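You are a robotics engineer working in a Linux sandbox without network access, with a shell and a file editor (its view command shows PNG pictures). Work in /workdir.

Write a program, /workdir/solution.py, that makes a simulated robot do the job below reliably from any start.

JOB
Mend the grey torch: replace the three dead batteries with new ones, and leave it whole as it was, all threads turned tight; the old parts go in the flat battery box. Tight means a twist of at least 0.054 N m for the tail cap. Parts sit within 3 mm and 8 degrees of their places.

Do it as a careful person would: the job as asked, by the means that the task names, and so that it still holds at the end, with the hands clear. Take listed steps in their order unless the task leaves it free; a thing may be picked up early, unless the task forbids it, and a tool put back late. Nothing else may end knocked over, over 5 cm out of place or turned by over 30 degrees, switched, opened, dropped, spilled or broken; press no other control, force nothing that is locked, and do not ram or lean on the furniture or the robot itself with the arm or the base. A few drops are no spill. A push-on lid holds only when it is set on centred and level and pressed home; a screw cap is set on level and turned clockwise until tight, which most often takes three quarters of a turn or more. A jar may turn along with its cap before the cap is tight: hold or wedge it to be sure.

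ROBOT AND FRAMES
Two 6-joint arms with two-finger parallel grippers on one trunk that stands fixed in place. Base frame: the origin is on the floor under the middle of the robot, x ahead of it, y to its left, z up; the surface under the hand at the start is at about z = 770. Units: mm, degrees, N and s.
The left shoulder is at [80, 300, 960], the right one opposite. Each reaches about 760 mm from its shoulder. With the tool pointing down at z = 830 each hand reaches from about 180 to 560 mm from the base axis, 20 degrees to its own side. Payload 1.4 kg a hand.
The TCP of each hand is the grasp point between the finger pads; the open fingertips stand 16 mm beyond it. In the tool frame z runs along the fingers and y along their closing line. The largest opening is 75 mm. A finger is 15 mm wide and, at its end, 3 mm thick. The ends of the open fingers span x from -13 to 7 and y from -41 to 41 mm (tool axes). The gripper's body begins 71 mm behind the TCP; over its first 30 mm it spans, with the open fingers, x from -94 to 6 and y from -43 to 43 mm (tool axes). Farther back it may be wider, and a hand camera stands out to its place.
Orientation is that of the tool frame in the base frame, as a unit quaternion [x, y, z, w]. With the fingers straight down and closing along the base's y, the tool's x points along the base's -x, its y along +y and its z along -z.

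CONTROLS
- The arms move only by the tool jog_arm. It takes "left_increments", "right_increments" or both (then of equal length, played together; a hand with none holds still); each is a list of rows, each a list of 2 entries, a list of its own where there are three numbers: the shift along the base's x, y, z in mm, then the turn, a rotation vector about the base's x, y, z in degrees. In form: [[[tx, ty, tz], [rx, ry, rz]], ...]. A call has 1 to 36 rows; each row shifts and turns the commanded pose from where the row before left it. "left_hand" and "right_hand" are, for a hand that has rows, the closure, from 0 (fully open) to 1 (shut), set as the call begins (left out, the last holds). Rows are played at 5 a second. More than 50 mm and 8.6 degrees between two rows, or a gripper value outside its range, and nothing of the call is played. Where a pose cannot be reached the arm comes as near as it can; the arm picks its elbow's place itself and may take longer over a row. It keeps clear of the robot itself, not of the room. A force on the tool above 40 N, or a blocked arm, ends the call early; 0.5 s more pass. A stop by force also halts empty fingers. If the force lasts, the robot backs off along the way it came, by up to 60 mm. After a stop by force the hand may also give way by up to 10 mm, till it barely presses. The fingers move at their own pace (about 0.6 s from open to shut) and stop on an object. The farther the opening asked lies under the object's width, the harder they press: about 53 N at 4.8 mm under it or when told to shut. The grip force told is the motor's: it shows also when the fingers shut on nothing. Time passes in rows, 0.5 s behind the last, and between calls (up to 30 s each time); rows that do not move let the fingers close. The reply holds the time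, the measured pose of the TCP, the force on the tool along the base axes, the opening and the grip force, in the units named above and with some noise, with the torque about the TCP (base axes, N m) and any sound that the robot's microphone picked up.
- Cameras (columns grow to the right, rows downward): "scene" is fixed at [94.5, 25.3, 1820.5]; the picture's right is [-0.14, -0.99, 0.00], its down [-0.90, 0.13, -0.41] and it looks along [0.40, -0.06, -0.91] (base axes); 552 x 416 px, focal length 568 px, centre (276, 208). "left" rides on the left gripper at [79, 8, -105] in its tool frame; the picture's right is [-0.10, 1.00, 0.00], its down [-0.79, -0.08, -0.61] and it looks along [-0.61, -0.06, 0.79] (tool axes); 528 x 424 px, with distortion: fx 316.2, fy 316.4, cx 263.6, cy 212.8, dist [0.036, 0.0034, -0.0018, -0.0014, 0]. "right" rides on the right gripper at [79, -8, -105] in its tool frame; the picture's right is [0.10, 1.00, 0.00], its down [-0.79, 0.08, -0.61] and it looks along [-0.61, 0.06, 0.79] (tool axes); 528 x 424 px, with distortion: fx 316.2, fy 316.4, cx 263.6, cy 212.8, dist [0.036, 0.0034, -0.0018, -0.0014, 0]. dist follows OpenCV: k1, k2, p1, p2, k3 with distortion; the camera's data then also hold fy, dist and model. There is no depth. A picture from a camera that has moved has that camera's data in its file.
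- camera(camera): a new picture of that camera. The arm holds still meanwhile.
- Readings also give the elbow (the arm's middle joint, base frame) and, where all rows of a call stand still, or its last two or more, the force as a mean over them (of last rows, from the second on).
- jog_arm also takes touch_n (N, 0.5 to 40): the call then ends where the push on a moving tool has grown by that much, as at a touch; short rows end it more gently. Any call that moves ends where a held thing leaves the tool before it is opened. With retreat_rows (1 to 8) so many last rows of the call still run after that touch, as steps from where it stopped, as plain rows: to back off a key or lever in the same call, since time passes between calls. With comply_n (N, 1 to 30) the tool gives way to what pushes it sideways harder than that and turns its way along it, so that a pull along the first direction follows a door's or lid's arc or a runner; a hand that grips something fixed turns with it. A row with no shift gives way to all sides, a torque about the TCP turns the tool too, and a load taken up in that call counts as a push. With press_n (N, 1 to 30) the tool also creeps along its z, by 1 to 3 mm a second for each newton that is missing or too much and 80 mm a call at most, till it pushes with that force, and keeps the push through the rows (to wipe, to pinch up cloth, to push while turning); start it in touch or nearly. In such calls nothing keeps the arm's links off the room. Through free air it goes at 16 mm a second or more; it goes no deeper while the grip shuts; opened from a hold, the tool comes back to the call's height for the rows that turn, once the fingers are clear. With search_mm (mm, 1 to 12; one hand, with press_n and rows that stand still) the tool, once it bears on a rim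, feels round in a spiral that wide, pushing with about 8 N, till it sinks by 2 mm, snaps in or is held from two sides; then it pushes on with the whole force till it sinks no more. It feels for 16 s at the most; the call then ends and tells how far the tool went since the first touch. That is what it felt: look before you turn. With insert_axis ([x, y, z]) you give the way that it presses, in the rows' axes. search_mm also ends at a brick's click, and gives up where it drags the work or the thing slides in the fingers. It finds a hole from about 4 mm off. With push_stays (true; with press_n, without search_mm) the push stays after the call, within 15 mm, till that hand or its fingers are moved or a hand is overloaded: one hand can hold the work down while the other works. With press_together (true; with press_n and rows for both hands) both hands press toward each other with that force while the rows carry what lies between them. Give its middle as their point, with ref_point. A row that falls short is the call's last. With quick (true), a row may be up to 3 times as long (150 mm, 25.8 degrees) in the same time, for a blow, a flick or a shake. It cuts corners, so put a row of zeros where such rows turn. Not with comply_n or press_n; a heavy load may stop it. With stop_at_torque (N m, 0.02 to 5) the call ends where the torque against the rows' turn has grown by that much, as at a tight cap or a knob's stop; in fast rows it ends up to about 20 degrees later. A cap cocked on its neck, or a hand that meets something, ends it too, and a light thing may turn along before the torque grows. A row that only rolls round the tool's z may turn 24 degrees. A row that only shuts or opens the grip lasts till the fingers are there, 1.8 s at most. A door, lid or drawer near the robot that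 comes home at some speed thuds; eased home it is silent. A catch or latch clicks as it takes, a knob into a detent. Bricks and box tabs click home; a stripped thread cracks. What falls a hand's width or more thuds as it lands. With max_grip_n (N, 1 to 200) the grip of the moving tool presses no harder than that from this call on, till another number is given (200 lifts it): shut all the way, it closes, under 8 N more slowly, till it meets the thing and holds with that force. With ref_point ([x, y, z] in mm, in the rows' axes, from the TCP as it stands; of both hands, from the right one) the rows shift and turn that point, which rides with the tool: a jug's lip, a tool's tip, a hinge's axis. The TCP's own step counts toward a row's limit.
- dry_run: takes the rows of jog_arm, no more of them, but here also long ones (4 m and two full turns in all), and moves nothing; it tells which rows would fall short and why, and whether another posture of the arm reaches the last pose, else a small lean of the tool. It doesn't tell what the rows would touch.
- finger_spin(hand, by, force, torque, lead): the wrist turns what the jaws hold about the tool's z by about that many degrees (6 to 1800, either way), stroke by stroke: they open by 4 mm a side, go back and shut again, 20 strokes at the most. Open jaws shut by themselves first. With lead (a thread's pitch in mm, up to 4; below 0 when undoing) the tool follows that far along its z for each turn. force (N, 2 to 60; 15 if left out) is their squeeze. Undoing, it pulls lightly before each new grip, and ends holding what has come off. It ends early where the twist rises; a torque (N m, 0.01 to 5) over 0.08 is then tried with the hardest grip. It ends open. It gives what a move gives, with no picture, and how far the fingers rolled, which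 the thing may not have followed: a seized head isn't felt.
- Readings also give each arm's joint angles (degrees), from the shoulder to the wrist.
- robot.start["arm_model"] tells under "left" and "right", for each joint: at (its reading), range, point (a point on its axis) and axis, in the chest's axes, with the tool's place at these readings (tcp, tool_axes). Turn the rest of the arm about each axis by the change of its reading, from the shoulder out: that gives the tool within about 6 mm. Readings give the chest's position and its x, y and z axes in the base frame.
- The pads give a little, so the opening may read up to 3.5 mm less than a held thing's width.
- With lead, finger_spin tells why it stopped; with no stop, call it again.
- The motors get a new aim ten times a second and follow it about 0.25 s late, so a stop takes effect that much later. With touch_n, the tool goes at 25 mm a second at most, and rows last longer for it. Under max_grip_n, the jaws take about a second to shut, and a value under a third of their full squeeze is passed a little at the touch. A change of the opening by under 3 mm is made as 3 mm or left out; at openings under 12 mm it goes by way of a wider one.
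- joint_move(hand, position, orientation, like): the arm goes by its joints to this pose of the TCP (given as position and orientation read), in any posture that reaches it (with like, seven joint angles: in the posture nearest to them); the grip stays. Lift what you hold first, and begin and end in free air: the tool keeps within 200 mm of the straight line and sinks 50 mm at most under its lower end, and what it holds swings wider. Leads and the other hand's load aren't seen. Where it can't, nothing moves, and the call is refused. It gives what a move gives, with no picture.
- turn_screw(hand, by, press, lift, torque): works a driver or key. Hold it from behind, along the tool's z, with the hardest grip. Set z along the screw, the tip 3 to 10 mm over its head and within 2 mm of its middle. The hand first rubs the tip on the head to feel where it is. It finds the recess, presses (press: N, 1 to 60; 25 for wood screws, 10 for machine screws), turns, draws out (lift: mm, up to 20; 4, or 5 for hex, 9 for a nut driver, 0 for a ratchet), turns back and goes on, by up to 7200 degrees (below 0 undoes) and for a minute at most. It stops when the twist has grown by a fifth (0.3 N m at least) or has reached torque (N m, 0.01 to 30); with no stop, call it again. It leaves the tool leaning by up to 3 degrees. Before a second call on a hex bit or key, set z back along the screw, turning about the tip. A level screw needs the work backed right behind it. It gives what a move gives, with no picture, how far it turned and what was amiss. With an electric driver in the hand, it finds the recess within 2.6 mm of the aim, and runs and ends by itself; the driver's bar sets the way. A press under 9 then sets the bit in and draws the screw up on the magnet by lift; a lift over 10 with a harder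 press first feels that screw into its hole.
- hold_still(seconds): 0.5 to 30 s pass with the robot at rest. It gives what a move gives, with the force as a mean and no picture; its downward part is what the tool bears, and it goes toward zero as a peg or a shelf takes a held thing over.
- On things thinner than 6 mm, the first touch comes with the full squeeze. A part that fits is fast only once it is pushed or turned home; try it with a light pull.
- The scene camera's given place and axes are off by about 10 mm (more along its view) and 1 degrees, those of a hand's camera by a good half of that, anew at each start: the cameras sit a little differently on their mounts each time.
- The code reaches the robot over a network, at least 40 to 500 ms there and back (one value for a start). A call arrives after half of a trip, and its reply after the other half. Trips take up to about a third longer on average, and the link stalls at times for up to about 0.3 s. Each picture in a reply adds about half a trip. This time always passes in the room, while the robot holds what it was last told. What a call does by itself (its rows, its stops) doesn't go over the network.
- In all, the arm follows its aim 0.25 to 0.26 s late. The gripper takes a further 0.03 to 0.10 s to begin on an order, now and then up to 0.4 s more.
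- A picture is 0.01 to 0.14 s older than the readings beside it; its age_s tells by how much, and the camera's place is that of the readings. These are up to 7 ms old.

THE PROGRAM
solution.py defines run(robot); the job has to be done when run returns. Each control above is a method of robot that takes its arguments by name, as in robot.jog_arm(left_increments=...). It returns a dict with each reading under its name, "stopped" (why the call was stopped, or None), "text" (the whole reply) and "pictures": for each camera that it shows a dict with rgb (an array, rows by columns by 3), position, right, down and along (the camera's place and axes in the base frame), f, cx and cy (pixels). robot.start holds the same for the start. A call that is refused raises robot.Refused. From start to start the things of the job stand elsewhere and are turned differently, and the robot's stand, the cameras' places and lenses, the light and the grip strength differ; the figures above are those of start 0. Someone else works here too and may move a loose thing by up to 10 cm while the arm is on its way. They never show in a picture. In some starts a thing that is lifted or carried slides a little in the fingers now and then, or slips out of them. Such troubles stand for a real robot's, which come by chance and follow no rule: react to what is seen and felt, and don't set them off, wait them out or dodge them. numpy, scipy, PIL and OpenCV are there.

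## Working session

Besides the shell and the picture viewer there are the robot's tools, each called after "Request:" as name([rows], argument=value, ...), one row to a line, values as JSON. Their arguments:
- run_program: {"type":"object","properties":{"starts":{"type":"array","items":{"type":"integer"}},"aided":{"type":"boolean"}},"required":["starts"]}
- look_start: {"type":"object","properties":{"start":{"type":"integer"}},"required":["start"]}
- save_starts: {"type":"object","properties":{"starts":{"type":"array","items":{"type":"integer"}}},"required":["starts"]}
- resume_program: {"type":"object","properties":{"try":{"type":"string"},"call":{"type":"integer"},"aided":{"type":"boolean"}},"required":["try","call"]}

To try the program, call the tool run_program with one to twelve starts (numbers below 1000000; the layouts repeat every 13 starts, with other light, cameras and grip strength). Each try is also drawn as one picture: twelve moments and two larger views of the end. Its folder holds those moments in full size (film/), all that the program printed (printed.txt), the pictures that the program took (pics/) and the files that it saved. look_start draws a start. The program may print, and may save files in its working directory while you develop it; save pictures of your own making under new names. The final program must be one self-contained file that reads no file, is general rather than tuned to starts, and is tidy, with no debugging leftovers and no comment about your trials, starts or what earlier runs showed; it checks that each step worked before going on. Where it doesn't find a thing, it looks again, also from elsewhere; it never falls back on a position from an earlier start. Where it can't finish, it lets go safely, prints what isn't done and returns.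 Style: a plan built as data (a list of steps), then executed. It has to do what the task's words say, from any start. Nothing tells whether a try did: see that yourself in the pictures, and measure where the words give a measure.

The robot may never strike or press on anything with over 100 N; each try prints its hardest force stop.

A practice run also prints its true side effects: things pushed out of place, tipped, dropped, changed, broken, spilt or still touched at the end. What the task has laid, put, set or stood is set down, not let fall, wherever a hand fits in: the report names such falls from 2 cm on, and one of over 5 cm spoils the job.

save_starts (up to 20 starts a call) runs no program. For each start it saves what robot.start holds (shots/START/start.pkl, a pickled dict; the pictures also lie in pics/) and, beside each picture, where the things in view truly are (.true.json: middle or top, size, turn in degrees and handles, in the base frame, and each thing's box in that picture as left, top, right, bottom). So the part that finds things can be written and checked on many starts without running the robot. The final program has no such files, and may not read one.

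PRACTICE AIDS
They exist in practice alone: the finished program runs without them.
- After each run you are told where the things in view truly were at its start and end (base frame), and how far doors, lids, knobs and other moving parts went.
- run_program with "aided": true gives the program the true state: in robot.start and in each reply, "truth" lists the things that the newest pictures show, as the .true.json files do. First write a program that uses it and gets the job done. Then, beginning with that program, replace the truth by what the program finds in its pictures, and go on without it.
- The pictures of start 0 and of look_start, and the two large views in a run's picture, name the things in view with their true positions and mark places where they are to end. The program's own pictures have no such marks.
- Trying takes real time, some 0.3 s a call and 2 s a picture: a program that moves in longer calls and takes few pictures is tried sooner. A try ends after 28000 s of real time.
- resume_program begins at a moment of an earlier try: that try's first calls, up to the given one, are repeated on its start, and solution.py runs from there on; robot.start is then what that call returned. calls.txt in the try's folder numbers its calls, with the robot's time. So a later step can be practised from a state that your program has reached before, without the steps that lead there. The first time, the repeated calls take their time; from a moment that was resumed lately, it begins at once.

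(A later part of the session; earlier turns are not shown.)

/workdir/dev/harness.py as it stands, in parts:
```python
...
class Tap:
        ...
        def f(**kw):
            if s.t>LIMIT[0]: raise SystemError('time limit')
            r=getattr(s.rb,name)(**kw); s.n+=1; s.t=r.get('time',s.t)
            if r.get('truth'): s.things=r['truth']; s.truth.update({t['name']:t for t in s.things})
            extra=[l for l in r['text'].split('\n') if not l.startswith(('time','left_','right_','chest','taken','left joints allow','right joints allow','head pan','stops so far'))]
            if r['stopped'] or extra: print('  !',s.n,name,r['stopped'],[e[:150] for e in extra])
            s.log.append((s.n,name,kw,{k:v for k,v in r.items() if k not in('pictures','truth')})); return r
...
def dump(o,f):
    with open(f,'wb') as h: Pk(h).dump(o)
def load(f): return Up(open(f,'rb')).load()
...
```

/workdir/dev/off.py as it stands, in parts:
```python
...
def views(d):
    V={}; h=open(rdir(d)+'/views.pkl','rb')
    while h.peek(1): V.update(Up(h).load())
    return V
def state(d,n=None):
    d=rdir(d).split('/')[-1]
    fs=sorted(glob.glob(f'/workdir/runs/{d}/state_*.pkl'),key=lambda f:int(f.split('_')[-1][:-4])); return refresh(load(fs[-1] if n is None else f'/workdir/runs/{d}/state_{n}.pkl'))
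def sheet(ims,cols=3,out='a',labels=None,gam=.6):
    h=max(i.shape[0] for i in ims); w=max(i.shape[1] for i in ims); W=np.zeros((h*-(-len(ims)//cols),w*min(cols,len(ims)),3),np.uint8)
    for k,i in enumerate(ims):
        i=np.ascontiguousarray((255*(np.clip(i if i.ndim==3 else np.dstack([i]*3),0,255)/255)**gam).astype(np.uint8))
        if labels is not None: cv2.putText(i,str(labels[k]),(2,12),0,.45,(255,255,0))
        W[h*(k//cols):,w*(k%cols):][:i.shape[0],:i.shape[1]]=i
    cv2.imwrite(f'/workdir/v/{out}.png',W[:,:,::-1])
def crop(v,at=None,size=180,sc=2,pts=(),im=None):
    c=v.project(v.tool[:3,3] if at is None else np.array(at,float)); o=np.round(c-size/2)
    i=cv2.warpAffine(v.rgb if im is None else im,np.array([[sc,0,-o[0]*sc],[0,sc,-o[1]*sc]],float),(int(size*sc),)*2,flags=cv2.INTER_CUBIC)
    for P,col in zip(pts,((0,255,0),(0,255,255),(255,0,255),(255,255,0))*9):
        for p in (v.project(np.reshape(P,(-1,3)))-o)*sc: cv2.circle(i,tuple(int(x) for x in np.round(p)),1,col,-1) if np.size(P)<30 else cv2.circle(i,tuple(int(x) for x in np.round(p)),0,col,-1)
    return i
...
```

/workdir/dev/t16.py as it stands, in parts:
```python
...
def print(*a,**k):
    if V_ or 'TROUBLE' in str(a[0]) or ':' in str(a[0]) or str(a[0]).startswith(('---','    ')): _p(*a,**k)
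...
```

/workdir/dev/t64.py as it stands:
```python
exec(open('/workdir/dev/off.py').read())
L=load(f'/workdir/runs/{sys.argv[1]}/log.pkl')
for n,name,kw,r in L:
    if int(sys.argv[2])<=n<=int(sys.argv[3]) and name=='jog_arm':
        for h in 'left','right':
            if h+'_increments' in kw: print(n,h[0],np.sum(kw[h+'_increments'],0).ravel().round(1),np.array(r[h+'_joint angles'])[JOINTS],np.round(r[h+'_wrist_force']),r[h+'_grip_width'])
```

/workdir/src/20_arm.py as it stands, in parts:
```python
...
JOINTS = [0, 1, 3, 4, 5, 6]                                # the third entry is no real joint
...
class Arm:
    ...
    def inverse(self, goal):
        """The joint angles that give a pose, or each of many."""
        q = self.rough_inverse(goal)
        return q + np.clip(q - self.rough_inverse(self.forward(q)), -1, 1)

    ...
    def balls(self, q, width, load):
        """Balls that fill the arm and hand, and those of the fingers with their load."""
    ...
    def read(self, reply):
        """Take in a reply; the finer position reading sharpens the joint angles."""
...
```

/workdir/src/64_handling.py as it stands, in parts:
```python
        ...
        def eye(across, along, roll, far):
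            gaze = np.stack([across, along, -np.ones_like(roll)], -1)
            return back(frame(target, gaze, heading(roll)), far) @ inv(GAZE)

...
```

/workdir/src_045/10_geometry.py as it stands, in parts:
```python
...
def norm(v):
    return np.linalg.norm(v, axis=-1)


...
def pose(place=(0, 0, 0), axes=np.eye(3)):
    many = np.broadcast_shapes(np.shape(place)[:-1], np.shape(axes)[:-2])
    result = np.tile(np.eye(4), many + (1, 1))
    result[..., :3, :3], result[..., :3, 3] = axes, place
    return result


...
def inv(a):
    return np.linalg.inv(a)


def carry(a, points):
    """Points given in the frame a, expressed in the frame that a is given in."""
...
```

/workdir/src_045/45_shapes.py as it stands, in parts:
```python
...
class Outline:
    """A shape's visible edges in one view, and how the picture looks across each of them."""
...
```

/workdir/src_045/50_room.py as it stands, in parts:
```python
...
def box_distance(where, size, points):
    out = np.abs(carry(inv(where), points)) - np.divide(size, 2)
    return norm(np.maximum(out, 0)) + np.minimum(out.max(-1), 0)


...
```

```bash
cd /workdir; for s in 16 19 22 24 26 27 28 30 31 34 38; do echo "--- $s"; awk '/TROUBLE.*seat_cell/{exit} /choose (pull|put in) a cell/{gsub(/[][]/," "); printf "%s ",$2; for(i=NF-8;i<NF-1;i++) printf "%d ",$i; printf "%.1f c%.1f%s",$(NF-1),$NF,($2=="put"?"\n":"   |  ")}' runs/046_start$s/log.txt; done
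```

```text
--- 16
pull 405 34 894 5 56 74 -36 0.7 c1.6   |  put 400 48 866 17 9 66 121 0.7 c1.6
pull 400 49 874 -162 -3 -72 -158 0.4 c1.8   |  put 318 105 907 -142 0 -79 113 0.6 c1.8
--- 19
pull 366 22 850 17 13 56 92 1.0 c1.3   |  put 328 -5 884 38 20 71 175 0.0 c1.8
pull 380 29 888 -154 -12 -75 -116 0.4 c1.9   |  put 313 -5 883 -142 -8 -74 16 0.5 c1.9
--- 22
pull 279 -58 873 13 -5 77 147 0.8 c1.4   |  put 314 -66 874 17 0 80 154 1.0 c1.8
pull 290 -58 865 -169 5 -74 19 0.4 c1.2   |  put 267 7 952 -147 -16 -79 -159 0.2 c2.6
pull 330 -74 860 -158 -4 -74 87 0.1 c1.9   |  put 271 -21 850 -161 25 -73 52 0.1 c1.5
--- 24
pull 384 89 887 14 53 72 -161 1.0 c1.5   |  put 346 43 873 19 7 71 2 0.9 c1.7
pull 283 99 885 -141 -1 -79 -105 0.0 c2.0   |  put 314 48 893 -148 0 -80 -162 0.3 c1.8
--- 26
pull 410 -12 850 7 14 69 95 1.0 c1.4   |  put 410 128 907 -54 69 93 141 1.0 c2.9
pull 414 46 854 -158 -3 -71 14 0.4 c1.2   |  put 373 -69 856 -144 -22 -69 -180 0.3 c3.6
--- 27
pull 342 78 859 41 7 58 110 0.6 c1.1   |  put 321 -17 897 37 19 69 111 0.7 c2.0
pull 402 51 879 -145 -53 -75 22 0.4 c1.4   |  put 317 -14 937 -144 -31 -81 -82 0.9 c2.4
--- 28
pull 322 -3 888 19 -17 75 7 0.8 c1.5   |  put 393 -11 915 19 7 84 85 0.5 c2.0
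pull 316 50 890 -153 1 -84 124 0.3 c1.9   |  put 347 -18 897 -160 1 -87 126 0.0 c1.9
pull 291 55 903 34 -5 79 -159 0.0 c2.0   |  put 302 20 927 35 10 76 -54 0.3 c2.2
--- 30
pull 363 -54 899 19 36 78 85 0.8 c1.6   |  put 297 -67 937 28 19 80 -10 0.5 c3.4
pull 361 -46 900 -160 -14 -86 -126 0.1 c2.0   |  put 296 15 864 -146 7 -82 16 0.5 c3.5
pull 338 -120 896 -166 -4 -82 124 0.3 c2.4   |  put 311 -48 884 -152 4 -82 15 0.9 c2.7
--- 31
pull 406 -62 850 5 30 61 -83 0.9 c1.2   |  put 383 -82 850 4 0 66 -142 0.1 c1.4
--- 34
pull 270 -93 862 18 -10 57 66 1.0 c1.3   |  put 301 -29 866 24 -5 75 137 0.2 c1.7
pull 302 -74 872 -168 0 -71 -16 0.1 c1.7   |  put 287 -37 864 -162 9 -74 14 0.8 c1.6
pull 288 -45 908 -157 13 -88 57 1.0 c2.2   |  put 236 -62 926 -157 4 -88 21 0.0 c2.9
--- 38
pull 343 -17 866 7 29 72 165 0.6 c1.4   |  put 342 -48 883 10 -15 78 -126 0.7 c1.6
```

```bash
cd /workdir && cat > dev/t70.py <<'EOF'
exec(open('/workdir/dev/off.py').read())
G=pickle.load(open('/workdir/dev/guard.pkl','rb')); j=state('046_start16')
for a in j.arms: a.base=np.eye(4)
Q=[a.inverse(np.array([g[3][k] for g in G])) for k,a in enumerate(j.arms)]
W=np.array([g[2] for g in G]); R=np.array([g[0][-2:]+':'+str(g[1]) for g in G])
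B=[a.balls(q,20,None)[0] for a,q in zip(j.arms,Q)]
for i in np.where(W=='leftrobot')[0]:
    b=B[0][i]; d=norm(b[:,:2])-b[:,3]; k=d.argmin(); e=box_distance(pose([0,0,850]),[270,900,130],b[:,:3])-b[:,3]; s=norm(b[5:,:3]-j.left.pivots[1])-b[5:,3]
    print(R[i],Q[0][i].round(),'axis',k,b[k].round(),d[k].round(),'box',e.argmin(),b[e.argmin()].round(),e.min().round(),'sh',s.argmin()+5,s.min().round())
ok=W==''
d=(norm(B[0][...,:2])-B[0][...,3]).min(1); print(np.percentile(d[ok],[0,.1,1,5]),R[ok][d[ok].argmin()])
e=(box_distance(pose([0,0,850]),[270,900,130],B[0][...,:3])-B[0][...,3]).min(1); print(np.percentile(e[ok],[0,.1,1,5]),R[ok][e[ok].argmin()])
print(j.left.pivots)
for i in np.where(np.char.endswith(W,'other'))[0]:
    D=norm(B[0][i][:,None,:3]-B[1][i][:,:3])-B[0][i][:,3:]-B[1][i][:,3]
    print(R[i],W[i],[(tuple(map(int,np.unravel_index(k,D.shape))),int(D.flat[k])) for k in np.argsort(D.ravel())[:3]],int(D[:7,:7].min()))
EOF
python3 dev/t70.py; sed -n '/mark.*put in new cell 1/,/TROUBLE/p' runs/046_start16/log.txt | cut -c1-150 | tail -32
```

```text
16:574 [ 86.   9. 125.  20. 101. -53.] axis 20 [  84.  -10. 1027.   45.] 39.0 box 16 [112.   6. 926.  10.] 1.0 sh 21 230.0
16:624 [ 80.  12. 134.  -1.  95. -73.] axis 20 [115.   1. 985.  45.] 70.0 box 9 [119. -23. 908.  23.] -30.0 sh 5 231.0
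16:676 [ 90.  21. 122.   7. 111. -55.] axis 5 [  61.  -10. 1050.   42.] 20.0 box 16 [105. -38. 889.  10.] -36.0 sh 21 266.0
16:738 [ 98.  50.  59.  47.  99. -40.] axis 2 [  14.  -21. 1118.   42.] -17.0 box 16 [   5. -182.  930.   10.] 5.0 sh 21 398.0
24:632 [ 49.  27. 146. -11.  77.  84.] axis 21 [118.  25. 864.  38.] 83.0 box 21 [118.  25. 864.  38.] -55.0 sh 5 173.0
24:709 [ 26.   5. 166. -15.  96.  74.] axis 21 [158. 121. 850.  38.] 161.0 box 21 [158. 121. 850.  38.] -15.0 sh 5 86.0
24:754 [ 76. -12. 159.   4. 115.  96.] axis 21 [ 26.  38. 897.  38.] 8.0 box 21 [ 26.  38. 897.  38.] -56.0 sh 5 127.0
38:530 [ 62.  40. 100.  12. 103.  66.] axis 1 [ 167.   95. 1131.   42.] 150.0 box 21 [ 160. -117.  850.   38.] -13.0 sh 5 345.0
[-28.68 -12.4   66.58 124.09] 16:733
[-61.93 -49.23 -15.91  20.12] 24:711
[[  59.9  299.8  919. ]
 [  79.9  299.6  959.9]
 [ 199.1  298.8 1195.4]
 [ 440.8  297.1 1123.1]
 [ 480.5  296.9 1049.2]
 [ 441.1  297.6 1013.8]]
17:221 leftother [((6, 2), 21), ((6, 1), 22), ((6, 3), 43)] 21
25:623 rightother [((21, 5), -23), ((21, 6), 11), ((21, 20), 16)] 125
19:651 leftother [((18, 9), 40), ((12, 9), 41), ((18, 10), 44)] 103
19:736 leftother [((6, 21), 83), ((6, 18), 115), ((6, 22), 116)] 140
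26:668 rightother [((6, 16), 41), ((6, 11), 45), ((18, 7), 45)] 117
27:655 leftother [((6, 18), 16), ((18, 15), 16), ((18, 8), 17)] 76
28:1014 leftother [((6, 21), -23), ((13, 22), 8), ((9, 16), 8)] 77
28:1084 leftother [((6, 2), 4), ((13, 3), 6), ((13, 4), 8)] 4
28:1085 rightother [((6, 2), -15), ((13, 4), -9), ((7, 4), -2)] -15
28:1087 leftother [((6, 2), -2), ((13, 4), 0), ((7, 3), 1)] -2
28:1089 leftother [((9, 2), 32), ((16, 1), 35), ((13, 3), 36)] 46
28:1091 leftother [((16, 1), 55), ((16, 0), 58), ((11, 1), 59)] 87
31:439 leftother [((13, 15), 43), ((13, 8), 46), ((7, 15), 46)] 109
38:437 leftother [((6, 18), 46), ((13, 15), 49), ((6, 12), 49)] 106
38:595 leftother [((6, 11), 178), ((6, 16), 178), ((6, 9), 179)] 260
  grip 507 new cell 9.2
  choose set down the new cell [ 311.14  223.56   -3.86 -126.88   -0.03    0.4 ] 2.07
  measure 510 l new cell [-0.2 -0.5 -0.1 -0.5  0.4  0. ] 1.77
  measure 519 l new cell [ 0.2  0.6 -1.6 -0.4  0.3  0.5] 1.54
== mark 519 t=826 fetch new cell 2 00:51 322 MB
  measure 520 r carrier [  2.7   0.1  -2.5 -15.1  -0.4  -0. ] 0.6 turn 15+-7 err 0
  askew [3.33]
  choose pick up the new cell [-1.17  0.67] 0.54
  measure 523 l new cell [-0.  -0.9 -0.2  0.2 -0.1 -0.7] 1.56
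  measure 525 l new cell [ 0.5 -0.2  0.1  0.1 -0.1  0.1] 1.61
  measure 527 l new cell [ 0.3  0.6  0.5  0.  -0.  -0.1] 1.61
  grip 531 new cell 9.2
  measure 533 l new cell [-0.3 -0.8  0.2  0.  -0.   0.1] 0.97
  choose put in a cell [ 318.94  105.68  907.94 -142.44   -0.45  -79.32  113.71    0.62] 1.78
  choose make way [304.51 283.76 850.     7.74] 1.5
  measure 539 r carrier [-0.5  0.3 -2.4  1.9  1.6  0.2] 0.55 turn -2+-4 err 0
  measure 541 l carrier [-0.6  2.2 -3.3  1.8  1.7 -1.2] 0.3 turn -2+-5 err 1
  measure 543 l carrier [-2.9 -2.4 -0.2  0.1 -0.2  0.2] 0.4 turn 0+-4 err 3
  measure 547 l new cell [ 3.3  3.2  0.7  0.5 -0.6  0.6] 0.49
  measure 547 l carrier [ 1.6  1.5  0.4 -2.2 -1.3 -0.1] 0.23 turn 2+-5 err 1
  measure 547 r new cell [-3.6 -1.4 -4.  -0.3  0.4 -0.3] 0.96
  measure 547 r carrier [ 2.3 -1.1  4.3 -0.   0.   0.7] 0.53 turn 0+-2 err 1
  both [14.3 -0.1 -5. ] [14.3 -0.2 -7.5] [11.1  8.1 -2.6] [11.9  0.1 -4.8]
  ring [ 0.17 -0.  ]
  feel 562 0 4 [ 1.8 -5.7 -9.4  0.2 18.9 -0.3] 4.0 7.0
  feel 565 3 5 [ 41.2  -7.  -34.5   0.1  14.4  -0.3] 4.0 3.0
  feel 567 5 5 [ 98.8  -7.  -60.    0.4  12.3   0.4] 5.0 3.0
  feel 569 7 5 [179.2  -1.  -87.8   1.1  10.    1.6] 5.0 2.0
  feel 572 4 7 [ 205.   -16.4 -143.8   -0.3    7.9   -0.1] 5.0 6.0
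  ! 574 jog_arm None ["left hand out of reach, approached as far as the arm can: row 1 (row 1: the arm would meet the robot's body; short by 4.0 mm an
put in new cell 2: the left hand fell short
  TROUBLE 574 ['carry_out', 'seat_cell', 'feel_in', 'press', 'play']
```

```bash
cd /workdir; cat fv.py; python3 - <<'EOF'
exec(open('/workdir/dev/off.py').read())
V=views('046_start16'); ns=[n for n in sorted(V) if 540<n<=563]; print([(n,V[n].side) for n in ns])
ims=[]
for n in ns:
    v=V[n]; F=getattr(v,'fits',[])
    ims.append(crop(v,F[-1][2][:3,3] if F else None,200,2,[Outline(f[0],f[2],v,2).points for f in F]))
sheet(ims,4,labels=ns)
EOF
```

```text
#!/usr/bin/env python3
# fv.py run size scale cols n...   views with their fits -> v/a.png
exec(open('/workdir/dev/off.py').read())
V=views(sys.argv[1]); size,sc,cols=int(sys.argv[2]),float(sys.argv[3]),int(sys.argv[4]); K=sorted(V); ns=[]
for a in sys.argv[5:] or [':']:
    if ':' in a: ns+=eval(f'K[{a}]')
    elif '..' in a: lo,hi=map(int,a.split('..')); ns+=[k for k in K if lo<=k<=hi]
    else: ns.append(int(a))
ims=[];L=[]
for n in ns:
    v=V[n]; F=getattr(v,'fits',[]); best={}
    for f in F:
        if f[3]>=best.get(id(f[0]),f)[3]: best[id(f[0])]=f
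    F=list(best.values())
    ims.append(crop(v,F[-1][2][:3,3] if F else carry(v.tool,8*EZ),size,sc,[Outline(f[0],f[2],v,2).points for f in F])); L.append(f'{n}{v.side[0]} '+' '.join(f'{f[3]:.2f}' for f in F))
sheet(ims,cols,labels=L)
[(541, 'left'), (543, 'left'), (546, 'left'), (547, 'right'), (559, 'right'), (560, 'left'), (563, 'right')]
```

View /workdir/v/a.png

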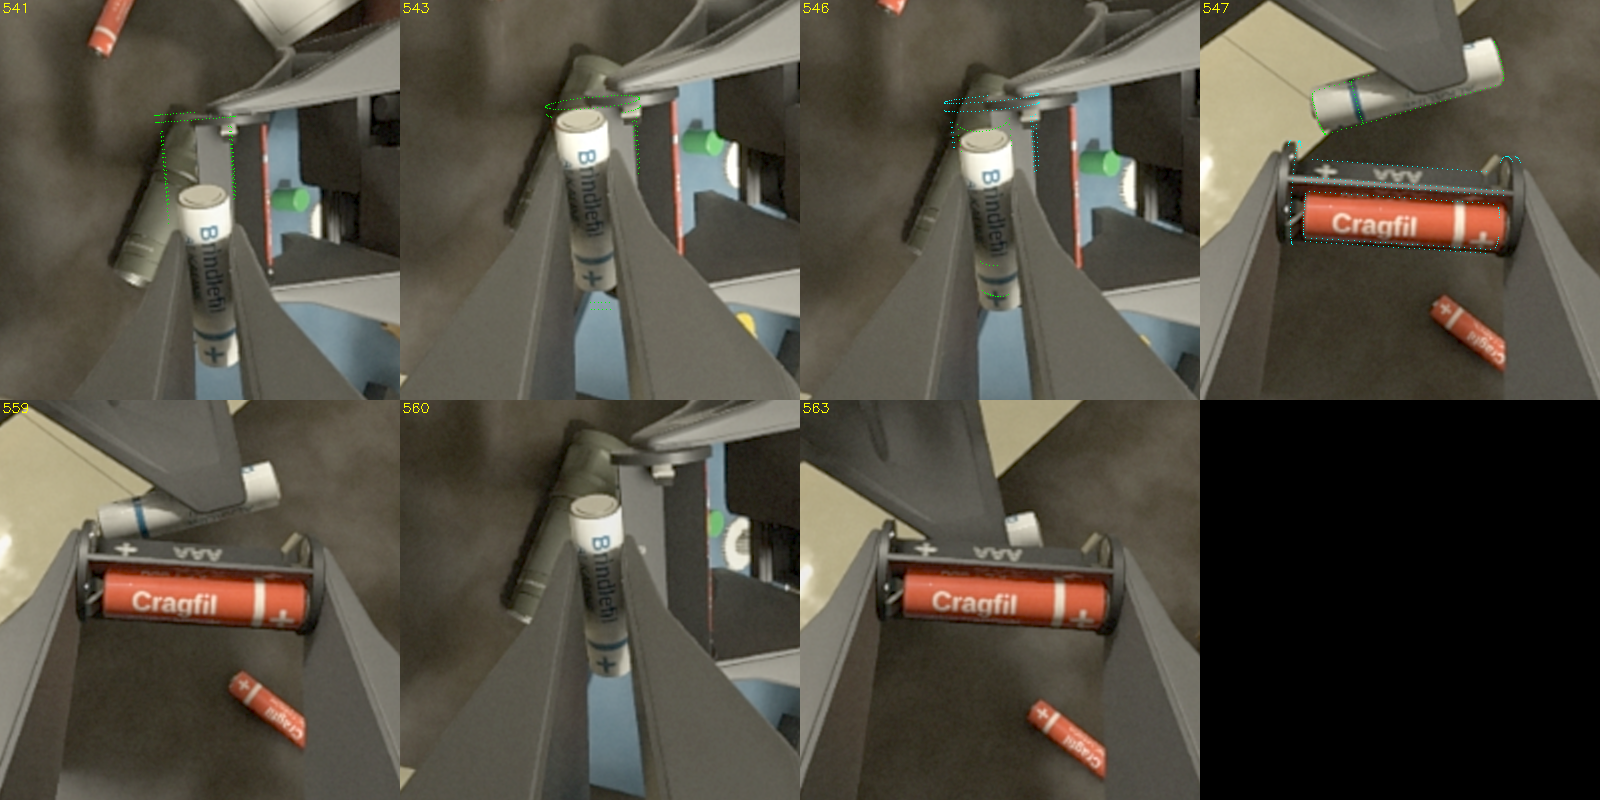

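```bash
cd /workdir; cat > dev/t71.py <<'EOF'
# table of all single-view fits with truth
exec(open('/workdir/dev/off.py').read())
T=[]
for s in [16,19,22,24,26,27,28,30,31,34,38]:
    V=views(f'046_start{s}'); L={n:r for n,_,_,r in load(f'/workdir/runs/046_start{s}/log.pkl') if 'left_position' in r}
    for n,v in sorted(V.items()):
        r=L[max(k for k in L if k<=n)]
        for sh,g,w,st in getattr(v,'fits',[]):
            if isinstance(sh,Shape) and sh.fins:
                c=[t['centre'] for t in v.truth if t['name']=='battery carrier']
                if c: T.append(dict(s=s,n=n,side=v.side,tag=v.tag,guess=g,where=w,st=st,true=np.array(c[0]),q={h:np.array(r[h+'_joint angles'])[JOINTS] for h in('left','right')},tool=v.tool,cam=v.camera))
pickle.dump(T,open('/workdir/dev/fits046.pkl','wb'))
EOF
python3 dev/t71.py; python3 - <<'EOF'
exec(open('/workdir/dev/off.py').read())
T=pickle.load(open('/workdir/dev/fits046.pkl','rb'))
for s in [16,19,24,27]:
  print('---',s, open(f'/workdir/runs/046_start{s}/log.txt').read().split('offsets')[1].split('\n')[0])
  for t in T:
    if t['s']==s and t['side']=='left' and 'close_in' in t['tag'] and t['n']<580:
        print(t['n'],t['tag'].split('/')[-2][:4],t['q']['left'].round().astype(int),'guess-true',(t['guess'][:3,3]-t['true']+[3.3,0,2.8]).round(),'fit-true',(t['where'][:3,3]-t['true']+[3.3,0,2.8]).round(),'fit-guess(tool)',((t['where']-t['guess'])[:3,3]@t['tool'][:3,:3]).round(),round(t['st'],2))
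EOF
```

```text
--- 16  [ 0.51 -0.06  0.48  1.49  2.32 -4.72] [0.59 0.21 0.15 1.83 1.04 2.81] 0.24822327348423762
281 pull [ 32 -14 153 -26  82  24] guess-true [ 1. -1. -1.] fit-true [-1.  0. -2.] fit-guess(tool) [ 2. -0. -2.] 0.7
283 pull [ 32   0 148 -37  80  23] guess-true [ 1. -1. -1.] fit-true [ 0. -1. -3.] fit-guess(tool) [ 2.  0. -0.] 0.63
359 seat [ 20  -8 145 -12  72  54] guess-true [ 1. -1. -2.] fit-true [-0. -2. -3.] fit-guess(tool) [ 1. -0. -0.] 0.56
361 seat [ 22   2 145 -24  73  57] guess-true [ 1. -1. -3.] fit-true [ 2. -4. -7.] fit-guess(tool) [2. 1. 5.] 0.6
423 hand [ 25  -2 143 -11  66  53] guess-true [ 1. -1. -2.] fit-true [-2.  0.  0.] fit-guess(tool) [ 2.  0. -4.] 0.72
426 hand [ 27   2 141 -14  67  54] guess-true [ 1. -2. -1.] fit-true [-1. -1. -1.] fit-guess(tool) [ 2.  1. -1.] 0.92
428 hand [ 29  10 138 -20  70  56] guess-true [ 1. -2. -2.] fit-true [ 1. -2. -1.] fit-guess(tool) [-0. -0. -0.] 0.77
460 pull [  9   9 125  11  44  42] guess-true [ 1. -1. -1.] fit-true [ 0. -2. -2.] fit-guess(tool) [1. 0. 1.] 0.57
463 pull [ 15  16 125   0  48  47] guess-true [ 1.  0. -3.] fit-true [-2.  0. -3.] fit-guess(tool) [ 2.  0. -1.] 0.53
541 seat [ 59 -40 153  21 113 -80] guess-true [-2.  3. -9.] fit-true [-1.  3. -9.] fit-guess(tool) [0. 0. 1.] 0.3
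543 seat [ 53 -30 155  11 107 -86] guess-true [-2.  4. -9.] fit-true [ -4.   1. -10.] fit-guess(tool) [-3.  1.  0.] 0.4
--- 19  [ 0.02  0.43  0.35 -1.42 -0.72  2.57] [ 0.04  0.05  0.56  2.1   0.71 -1.93] 0.285062127632963
275 pull [ 21   3 140  -8  59  42] guess-true [-0. -2. -2.] fit-true [-2.  1. -1.] fit-guess(tool) [ 1.  1. -3.] 0.42
278 pull [ 25  13 138 -16  62  47] guess-true [-0.  1. -5.] fit-true [ 0. -1. -2.] fit-guess(tool) [-0. -3. -1.] 0.39
359 seat [ 57  -7 130  24  90 -99] guess-true [ 0. -1. -3.] fit-true [-0. -3. -5.] fit-guess(tool) [-2. -0.  2.] 0.6
365 seat [  57    0  130   16   91 -100] guess-true [-0. -0. -3.] fit-true [ 2.  1. -2.] fit-guess(tool) [ 2.  0. -1.] 0.55
425 hand [ 33   0 132  14  80  67] guess-true [ 0. -1. -3.] fit-true [-2.  1.  1.] fit-guess(tool) [ 0.  0. -4.] 0.58
428 hand [ 34   4 131  10  80  69] guess-true [ 1. -2. -3.] fit-true [ 1. -0. -2.] fit-guess(tool) [-2.  0. -2.] 0.73
430 hand [ 36  12 130   3  82  69] guess-true [ 1. -2. -3.] fit-true [ 2.  0. -3.] fit-guess(tool) [-2.  1. -1.] 0.6
466 pull [ 24  -5 133   8  71  50] guess-true [ 1. -1. -2.] fit-true [-2.  1.  1.] fit-guess(tool) [ 1.  0. -5.] 0.41
471 pull [ 26   4 135  -8  70  54] guess-true [ 0. -1. -3.] fit-true [ 0. -1. -3.] fit-guess(tool) [-0.  0. -0.] 0.45
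552 seat [  48  -19  150    1   72 -102] guess-true [ 1. -3. -2.] fit-true [ 2. -3. -2.] fit-guess(tool) [0. 1. 0.] 0.85
557 seat [  50   -8  148   -8   73 -100] guess-true [ 1. -2. -3.] fit-true [ 1. -2. -2.] fit-guess(tool) [-0. -0. -0.] 0.75
--- 24  [-0.2  -0.37  0.55 -6.91 -0.16 -1.31] [ 0.13  0.41  0.11  0.4  -1.84  3.18] 0.24823535720681422
291 pull [ 22 -15 157 -19  81  24] guess-true [-0. -0. -0.] fit-true [-4.  1. -1.] fit-guess(tool) [ 3.  1. -3.] 0.71
293 pull [ 23   0 152 -30  79  25] guess-true [-1. -3.  2.] fit-true [-4.  0.  0.] fit-guess(tool) [ 3.  3. -3.] 0.58
377 seat [ 27 -12 146   3  83  56] guess-true [ 1.  0. -1.] fit-true [ 3. -4. -6.] fit-guess(tool) [3. 0. 7.] 0.61
382 seat [ 26   0 147 -16  79  58] guess-true [ 1. -0.  0.] fit-true [ 3. -2. -1.] fit-guess(tool) [-0. -1.  3.] 0.55
440 hand [ 23   2 150 -25  72  52] guess-true [ 1.  0. -2.] fit-true [-1. -1. -2.] fit-guess(tool) [ 1. -0. -0.] 0.85
444 hand [ 25   8 146 -29  74  55] guess-true [ 1. -0. -1.] fit-true [-1. -0. -1.] fit-guess(tool) [ 1.  0. -1.] 0.91
448 hand [ 27  16 141 -31  76  55] guess-true [ 0. -1.  0.] fit-true [ 0. -1. -1.] fit-guess(tool) [1. 1. 0.] 0.97
483 pull [ 11 -29 154  21  62  61] guess-true [-0.  0.  0.] fit-true [-1. -0.  0.] fit-guess(tool) [ 1. -0. -0.] 0.68
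487 pull [ 18 -17 157   0  66  68] guess-true [-0.  0. -1.] fit-true [-2. -0.  0.] fit-guess(tool) [ 2. -0. -1.] 0.6
575 seat [ 30 -26 157   2  86  75] guess-true [ -1.   5. -10.] fit-true [ -3.  13. -13.] fit-guess(tool) [-4.  8. -3.] 0.12
--- 27  [-0.03  0.49  0.14  2.53  0.97  0.07] [-0.31 -0.17  0.82  2.85 -1.06 -1.65] 0.2614537879051292
284 pull [ 20 -26 160  -7  72  66] guess-true [ 0. -1. -2.] fit-true [ 1. -2. -3.] fit-guess(tool) [ 0. -0.  2.] 0.46
287 pull [ 23  -9 158 -23  74  69] guess-true [-1. -1. -2.] fit-true [ 1. -2. -3.] fit-guess(tool) [-1. -0.  2.] 0.55
377 seat [ 59 -20 141  12  88 -99] guess-true [ 1. -1. -2.] fit-true [ 2. -2. -3.] fit-guess(tool) [ 1. -0.  1.] 0.88
380 seat [  57  -12  147   -7   86 -101] guess-true [ 2. -3. -1.] fit-true [ 3. -3. -2.] fit-guess(tool) [ 1. -0.  0.] 0.58
438 hand [ -7  38 102  66  19  -8] guess-true [ 0.  0. -2.] fit-true [-0. -1. -2.] fit-guess(tool) [ 1. -0.  2.] 0.62
440 hand [ -3  35 109  51  18   4] guess-true [ 1.  0. -1.] fit-true [ 1. -4. -3.] fit-guess(tool) [-1. -0.  4.] 0.62
443 hand [  2  33 113  35  16  19] guess-true [ 1.  0. -0.] fit-true [ 3. -4. -3.] fit-guess(tool) [-2.  0.  4.] 0.63
482 pull [ 48 -13 155 -26 117  42] guess-true [ 1. -1. -2.] fit-true [-0. -0.  0.] fit-guess(tool) [-1.  0. -2.] 0.63
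485 pull [ 44   0 152 -41 114  38] guess-true [ 1. -2. -2.] fit-true [ 2. -1. -1.] fit-guess(tool) [-2.  1.  1.] 0.74
563 seat [  68  -18  132   24  103 -100] guess-true [ 3. -2. -2.] fit-true [ 3. -2. -2.] fit-guess(tool) [-0. -1.  0.] 0.61
566 seat [  67  -11  133   15  102 -101] guess-true [ 3. -3. -2.] fit-true [ 3. -3. -3.] fit-guess(tool) [-1. -1.  1.] 0.82
```

```bash
cd /workdir && python3 - <<'EOF'
exec(open('/workdir/dev/off.py').read())
T=pickle.load(open('/workdir/dev/fits046.pkl','rb'))
for s in [16,19,22,24,26,27,28,30,34]:
  E=[(t,t['where'][:3,3]-t['true']) for t in T if t['s']==s and t['side']=='right' and 'meet' in t['tag']]
  m=np.median([e for _,e in E],0); print('---',s,m.round(1))
  for t,e in E:
      if norm(e-m)>3.5 or s in(16,24): print(t['n'],t['tag'].split('/')[-3][:4],t['q']['right'].round().astype(int),(e-m).round(),round(t['st'],2))
EOF
python3 dev/t64.py 046_start16 534 545
```

```text
--- 16 [-3.7  1.3 -8.5]
278 pull [ 26  36 130 -59  44 102] [ 1. -1.  3.] 0.69
357 seat [ 26  41 100  14  35 102] [-1. -1.  1.] 0.71
420 hand [ 26  32 112  10  43  94] [-0. -2.  2.] 0.88
457 pull [ 25  43  99  16  29 105] [ 2. -1.  4.] 0.59
539 seat [36 49 81 48 20 86] [ 1. -0. -1.] 0.55
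587 seat [27 43 99 33 19 80] [0. 1. 1.] 0.56
638 seat [30 51 83 51 25 82] [-0.  1. -1.] 0.55
688 seat [29 42 99 42 24 89] [-0.  0. -1.] 0.55
750 seat [35 48 91 36 20 96] [ 0.  1. -2.] 0.53
818 seat [21 48 83 45 20 83] [-0.  3. -3.] 0.49
--- 19 [-4.3  1.8 -7.3]
615 seat [29 43 91 54 19 51] [-15.   6.  10.] 0.21
671 seat [35 41 86 46 15 47] [-11.   9.   5.] 0.08
695 seat [ 27  32 101  53  15  41] [-10.  10.   5.] 0.07
--- 22 [-4.1  2.2 -6.1]
439 hand [ 18   4 134  26  45 -47] [-1. -1.  3.] 0.6
780 seat [ 21  42 112  51  26  93] [-5.  1. -3.] 0.53
844 hand [ 36  29 136 -48  28  14] [3. 9. 8.] 0.29
--- 24 [ -3.9   3.1 -10.4]
288 pull [ 34  41 120 -48  46 104] [ 1. -2.  6.] 0.7
375 seat [ 29  36 111   9  34 104] [ 1. -2.  5.] 0.68
437 hand [ 29  34 102  21  52  85] [ 1. -2.  5.] 0.87
480 pull [39 48 91 39 23 86] [-0. -0.  5.] 0.71
573 seat [30 44 98 40 22 84] [1. 0. 0.] 0.7
583 seat [25 45 93 42 21 83] [ 0.  3. -0.] 0.64
644 seat [33 48 92 42 19 88] [-2.  1. -1.] 0.63
720 seat [30 44 99 37 20 88] [-3.  3. -3.] 0.72
764 seat [36 47 88 49 19 78] [-3.  2. -1.] 0.65
831 seat [38 50 87 50 27 95] [-3. -1. -0.] 0.5
--- 26 [-1.5 -2.  -5.5]
387 seat [ 54  48 120 -73 118 107] [ 4. -3.  0.] 0.65
694 seat [17 45 92 59 32 54] [-1.  0. -3.] 0.65
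--- 27 [-10.1   2.2  -2.7]
281 pull [35 48 81 46 42 81] [ 7. -1. -3.] 0.47
375 seat [ 23  35 104  45  31  60] [ 6. -3. -4.] 0.59
434 hand [ 39  35 101  -9  33 -11] [ 9. -2. -3.] 0.39
479 pull [ 26  47 100 -10  21  75] [ 8. -1. -3.] 0.54
561 seat [ 22  35 102  51  18  45] [ 8. -1. -4.] 0.38
616 seat [33 44 84 46 15 45] [-9.  1.  6.] 0.11
668 seat [23 42 99 55 28 49] [-6.  6. 10.] 0.06
730 seat [34 43 82 52 18 43] [-16.   6.   8.] 0.01
752 seat [25 43 96 54 24 39] [-11.   9.   8.] 0.04
773 seat [ 22  37 100  45  27  43] [-13.   8.   3.] 0.04
--- 28 [-1.4  1.9 -6.4]
382 seat [16 45 92 49 16 82] [ 0.  1. -3.] 0.53
453 hand [ 40   6 147 -40  64 -47] [-1.  7.  4.] 0.24
654 hand [ 38   6 138  -6  55 -37] [2. 0. 4.] 0.65
--- 30 [-3.8 -0.7 -6.6]
366 pull [ 14  33 121   2  21  72] [5. 3. 0.] 0.6
523 hand [ 12  30 110  40  37  59] [4. 0. 2.] 0.74
734 hand [ 21  37  93  52  52 102] [ -3.   0. -13.] 0.63
771 hand [ 30  28 110  31  45 103] [ -0.   3. -10.] 0.7
803 hand [ 29  36 106  33  41 104] [-0.  3. -4.] 0.56
--- 34 [-1.9 -0.4 -6. ]
605 hand [ 18  32 125 -13  29  88] [ 3.  4. -6.] 0.73
634 hand [ 13  16 136  -7  28  90] [ 4.  6. -5.] 0.54
764 seat [ 17  24 132  46  13  67] [ 3. -1.  4.] 1.04
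534 l [-20.   61.1  17.4   1.1   1.1   7.4] [  12.7   -1.1  135.8   44.4   88.2 -101.4] [ 4. -2. -1.] 9.2
535 r [-156.6  134.3   44.2    9.7    7.1   32.9] [36.  49.3 81.2 47.8 20.6 85.9] [-8. -1. -0.] 52.7
536 r [ 1.4 -0.8  6.1  0.3 -0.5 -0.8] [35.9 49.2 82.3 45.5 20.5 87.2] [ 4.  2. -1.] 52.7
537 r [ 1.2 -0.3  1.4 -0.3 -1.   0.2] [35.8 49.2 81.8 46.9 20.5 86.6] [-4. -0. -1.] 52.7
538 r [ 1.1 -0.3  0.9  0.1 -0.1 -0. ] [35.7 49.2 81.1 47.7 20.5 86.2] [-5. -1. -1.] 52.7
540 l [ -28.4 -141.4  109.1  -16.1  -45.8  -17.4] [ 59.2 -39.6 153.4  21.4 112.8 -79.8] [ 1. -2.  2.] 9.2
542 l [ 24.8 -12.  -28.4   2.6   2.3  -2.8] [ 52.7 -29.6 154.7  10.6 107.4 -85.8] [-2. -1.  2.] 9.2
544 l [-1.4 -1.1  7.5 -0.6 -1.   1.6] [ 53.9 -29.5 154.6  10.6 108.5 -84.9] [ 2. -0. -2.] 9.2
545 l [-1.2 -1.4 -1.2  0.4  0.   0.1] [ 55.  -29.4 154.6  10.6 109.6 -83.7] [0. 3. 0.] 9.2
```

```bash
cd /workdir && python3 - <<'EOF'
exec(open('/workdir/dev/off.py').read())
T=pickle.load(open('/workdir/dev/fits046.pkl','rb'))
for s in [16,24,28]:
  print('---',s)
  for t in T:
    if t['s']==s and t['side']=='right' and t['n']<(600 if s!=28 else 870) and 'close_in' not in t['tag']:
      I=inv(t['tool']); print(t['n'],t['tag'][-32:].ljust(32),'true',carry(I,t['true']-[3.3,0,2.8]).round().astype(int),'fit',carry(I,t['where'][:3,3]).round(1),'guess',carry(I,t['guess'][:3,3]).round(1),round(t['st'],2))
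EOF
sed -n '/^def fit_shape/,/^def plus_end/p' src/45_shapes.py
```

```text
--- 16
273 ull_cell/present_slot/check_grip true [1 2 5] fit [-1.5 -0.8  7.3] guess [-1.   1.1  6.9] 0.64
278 ry_out/pull_cell/meet/check_grip true [1 1 5] fit [-1.  -1.   6.7] guess [-1.4  0.6  7.3] 0.69
337 eat_cell/present_slot/check_grip true [0 2 4] fit [-1.7 -1.   6.9] guess [-1.5  0.7  6.6] 0.7
357 ry_out/seat_cell/meet/check_grip true [2 1 4] fit [-1.9 -0.6  7.7] guess [-1.3  0.8  6.9] 0.71
364 carry_out/seat_cell/measure_both true [2 0 4] fit [-2.2 -0.8  7.5] guess [-2.1  0.6  7.3] 0.7
399 carry_out/seat_cell/stands_proud true [-2  2  2] fit [-3.8  1.6  7.2] guess [-4.3  0.8  6.2] 0.53
412 eat_cell/press_home/stands_proud true [-2  1  2] fit [-3.4 -0.8  7. ] guess [-3.5  0.8  7.1] 0.87
413 ull_cell/present_slot/check_grip true [-2  1  2] fit [-3.6 -0.9  6.4] guess [-3.4  0.8  6.9] 0.83
420 hold/hand_over/meet/check_grip   true [-1  1  4] fit [-3.6 -0.9  6.3] guess [-3.4  0.7  7. ] 0.88
452 ull_cell/present_slot/check_grip true [-2  0 10] fit [-0.8  1.   9.1] guess [0.4 0.3 7.5] 0.38
457 ry_out/pull_cell/meet/check_grip true [1 0 9] fit [-1.7  1.7 10.2] guess [-0.8  0.7  9.3] 0.59
520 eat_cell/present_slot/check_grip true [0 1 6] fit [-3.5  1.1 12.1] guess [-1.6  0.9 10.2] 0.6
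539 ry_out/seat_cell/meet/check_grip true [ 1 -1 11] fit [-5.   0.1 13.7] guess [-3.   0.2 12.2] 0.55
547 carry_out/seat_cell/measure_both true [ 0  0 11] fit [-4.   0.7 13.2] guess [-4.4  0.4 14.3] 0.53
577 eat_cell/present_slot/check_grip true [ 0 -4 11] fit [-4.3  0.8 13.2] guess [-4.1  0.1 13.3] 0.61
587 ry_out/seat_cell/meet/check_grip true [ 0  0 10] fit [-4.4  0.5 13.2] guess [-4.2  0.6 13.2] 0.56
--- 24
285 ull_cell/present_slot/check_grip true [-1 -2  7] fit [-1.4 -0.9  8.1] guess [-2.  -1.   8.4] 0.69
288 ry_out/pull_cell/meet/check_grip true [-1 -1  7] fit [-1.8 -1.1  8.1] guess [-1.3 -0.8  7.9] 0.7
358 eat_cell/present_slot/check_grip true [-1  0  5] fit [-2.2 -0.7  8. ] guess [-2.1 -0.8  7.9] 0.65
375 ry_out/seat_cell/meet/check_grip true [-1 -1  7] fit [-2.6 -0.9  9.2] guess [-2.  -0.5  8.4] 0.68
386 carry_out/seat_cell/measure_both true [-1 -2  8] fit [-2.4 -0.9  9.1] guess [-2.4 -0.9  9. ] 0.71
415 carry_out/seat_cell/stands_proud true [-2 -1  7] fit [-0.4 -1.1  9.1] guess [-1.3 -0.9 10. ] 0.74
430 eat_cell/press_home/stands_proud true [-2 -1  6] fit [-2.2 -1.1  9.3] guess [-1.8 -0.8  8.2] 0.77
431 ull_cell/present_slot/check_grip true [-2 -1  6] fit [-2.5 -1.1  9.8] guess [-1.8 -0.8  9.6] 0.76
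437 hold/hand_over/meet/check_grip   true [-1  0  6] fit [-2.5 -0.9  9.1] guess [-2.7 -0.5  9.4] 0.87
474 ull_cell/present_slot/check_grip true [1 0 6] fit [-2.   0.6  9.8] guess [-0.9 -1.   8.4] 0.44
480 ry_out/pull_cell/meet/check_grip true [ 0 -1  7] fit [-1.7  0.3 10. ] guess [-1.5 -0.7  9.9] 0.71
553 eat_cell/present_slot/check_grip true [ 1 -2  4] fit [-2.5  0.9 10.8] guess [-1.9 -0.9  9.9] 0.72
573 ry_out/seat_cell/meet/check_grip true [ 1 -2  8] fit [-4.6 -0.1 13.1] guess [-2.7 -0.9 10.3] 0.7
577 eat_cell/present_slot/check_grip true [ 1 -2  8] fit [-5.5 -0.1 14.4] guess [-4.6 -0.8 13.3] 0.77
583 ry_out/seat_cell/meet/check_grip true [ 1 -2  6] fit [-4.9  0.1 14.1] guess [-4.5 -0.7 14.9] 0.64
593 carry_out/seat_cell/measure_both true [ 0 -2  7] fit [-6.1  0.  15.2] guess [-5.1 -0.8 13.9] 0.69
--- 28
284 ull_cell/present_slot/check_grip true [ 2 -2  4] fit [-0.7  1.8  6.5] guess [-0.7  0.5  6.6] 0.66
290 ry_out/pull_cell/meet/check_grip true [ 1 -2  5] fit [-0.8  1.8  7.4] guess [0.1 0.4 6.3] 0.56
363 eat_cell/present_slot/check_grip true [ 2 -2  4] fit [-2.   1.3  7.9] guess [-1.6  0.5  7. ] 0.67
382 ry_out/seat_cell/meet/check_grip true [ 4 -1  3] fit [-2.   1.   7.8] guess [-2.   0.9  7.9] 0.53
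393 carry_out/seat_cell/measure_both true [ 4 -1  4] fit [-3.8  1.5  9.8] guess [-2.4  0.6  7.7] 0.5
429 carry_out/seat_cell/stands_proud true [1 6 1] fit [-3.8  0.4 11. ] guess [-3.1 -0.6 10.4] 0.58
447 eat_cell/press_home/stands_proud true [ 1 -1  4] fit [-4.9  0.9 12.2] guess [-3.7  0.4 10.8] 0.6
448 ull_cell/present_slot/check_grip true [ 1 -1  4] fit [-5.4  0.7 12.8] guess [-4.9  0.3 12.3] 0.59
453 hold/hand_over/meet/check_grip   true [-1  1  3] fit [-5.7  0.3 11.2] guess [-7.3 -0.2 11.7] 0.24
492 ull_cell/present_slot/check_grip true [2 1 3] fit [-2.3 -1.5  7.1] guess [-2.1  0.1  7. ] 0.86
497 ry_out/pull_cell/meet/check_grip true [ 2 -2  6] fit [-1.8  0.9  6.5] guess [-2.1  0.6  6.7] 0.78
565 eat_cell/present_slot/check_grip true [ 1 -2  4] fit [-3.1  1.2  7.7] guess [-1.8  0.5  6.3] 0.71
581 ry_out/seat_cell/meet/check_grip true [ 2 -1  4] fit [-1.9 -1.   6.6] guess [-3.3  0.2  7.4] 0.8
593 carry_out/seat_cell/measure_both true [ 2 -2  4] fit [-4.1 -0.7  8.6] guess [-2.3  0.3  6.5] 0.81
628 carry_out/seat_cell/stands_proud true [1 5 3] fit [-4.2 -1.1  8.8] guess [-4.  -0.5  9. ] 0.83
634 carry_out/seat_cell/stands_proud true [1 3 2] fit [-0.8 -0.9  9.4] guess [-1.5  0.2 10.4] 0.35
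648 eat_cell/press_home/stands_proud true [0 0 2] fit [-2.7  1.   6.8] guess [-3.3  0.4  7.7] 0.86
649 ull_cell/present_slot/check_grip true [0 0 2] fit [-2.5  1.   6.2] guess [-2.7  0.4  6.8] 0.84
654 hold/hand_over/meet/check_grip   true [-1  2  4] fit [-2.3 -1.5  6.2] guess [-2.5 -0.   6.1] 0.65
693 ull_cell/present_slot/check_grip true [0 3 5] fit [-0.5 -0.8  6.8] guess [-0.8 -0.3  7.6] 0.76
698 ry_out/pull_cell/meet/check_grip true [ 3 -1  5] fit [-0.5  1.2  7.4] guess [0.4 0.7 6.8] 0.38
782 eat_cell/present_slot/check_grip true [ 3 -1  1] fit [-0.3 -0.6  6.6] guess [-0.7  0.4  7.7] 0.46
800 ry_out/seat_cell/meet/check_grip true [ 4 -1  5] fit [ 0.5 -0.9  5.8] guess [-0.2  0.3  7. ] 0.45
813 carry_out/seat_cell/measure_both true [ 4 -1  5] fit [ 0.9 -0.6  5.2] guess [0.4 0.4 5.6] 0.53
846 carry_out/seat_cell/stands_proud true [1 2 2] fit [ 0.8 -1.   6.4] guess [ 4.8 -0.8  6.7] 0.48
863 eat_cell/press_home/stands_proud true [1 0 3] fit [-0.1 -0.9  4.6] guess [-1.   0.1  6.1] 0.56
868 hold/hand_over/meet/check_grip   true [ 2 -1  4] fit [0.2 1.7 4.3] guess [-0.1  0.4  4.8] 0.68
def fit_shape(shape, guess, spread, views, about=None):
    """The pose near guess at which the shape's outline suits the views best.

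    spread tells how far off the guess may be, along and about the axes of a pose. Returns
    the pose and by how much the edges there stand out."""
    def rate(steps):
        columns = np.float32(4 * (steps @ slopes + reach))
        rows = np.broadcast_to(np.arange(len(table), dtype=np.float32), columns.shape).copy()
        edges = cv2.remap(table, columns, rows, cv2.INTER_LINEAR).sum(1)
        return edges - 0.5 * norm(steps + total) ** 2

    spread, random = np.array(spread, float), np.random.default_rng(0)
    about = pose(guess[:3, 3]) if about is None else about
    where, total = guess, np.zeros(6)
    for reach, count, blurs in (48, 15000, (2.5, 1.6, 1)), (16, 0, (1.5, 1, 0.6, 0.3)):
        outlines = [Outline(shape, where, view, reach) for view in views]
        scores = np.vstack([outline.scores for outline in outlines])
        if len(scores) < 6:
            return guess, 0.0
        scores -= scores.mean(1, keepdims=True)
        slopes = np.hstack([outline.slopes(about) for outline in outlines]) * spread[:, None]
        steps = np.vstack([np.zeros((100, 6)), random.normal(size=(count, 6))])
        for blur in blurs:
            table = np.float32(gaussian_filter1d(scores, 4 * blur))
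            scatter = inv(slopes @ slopes.T / len(table) / (0.5 * blur) ** 2 + 5 / blur * np.eye(6))
            for _ in range(3):
                best = steps[np.argsort(-rate(steps))[:100]]
                tries = random.multivariate_normal(np.zeros(6), scatter, (20, 100)) + best
                steps = np.vstack([best, *tries])
        step = steps[np.argsort(-rate(steps))[:1 if count else 20]].mean(0)
        strength = rate(step[None])[0] / len(table)
        change = about @ moved(np.eye(4), step * spread) @ inv(about)
        where, about, total = change @ where, change @ about, total + step
    return where, strength


def plus_end(cell, view, facing=None):
```

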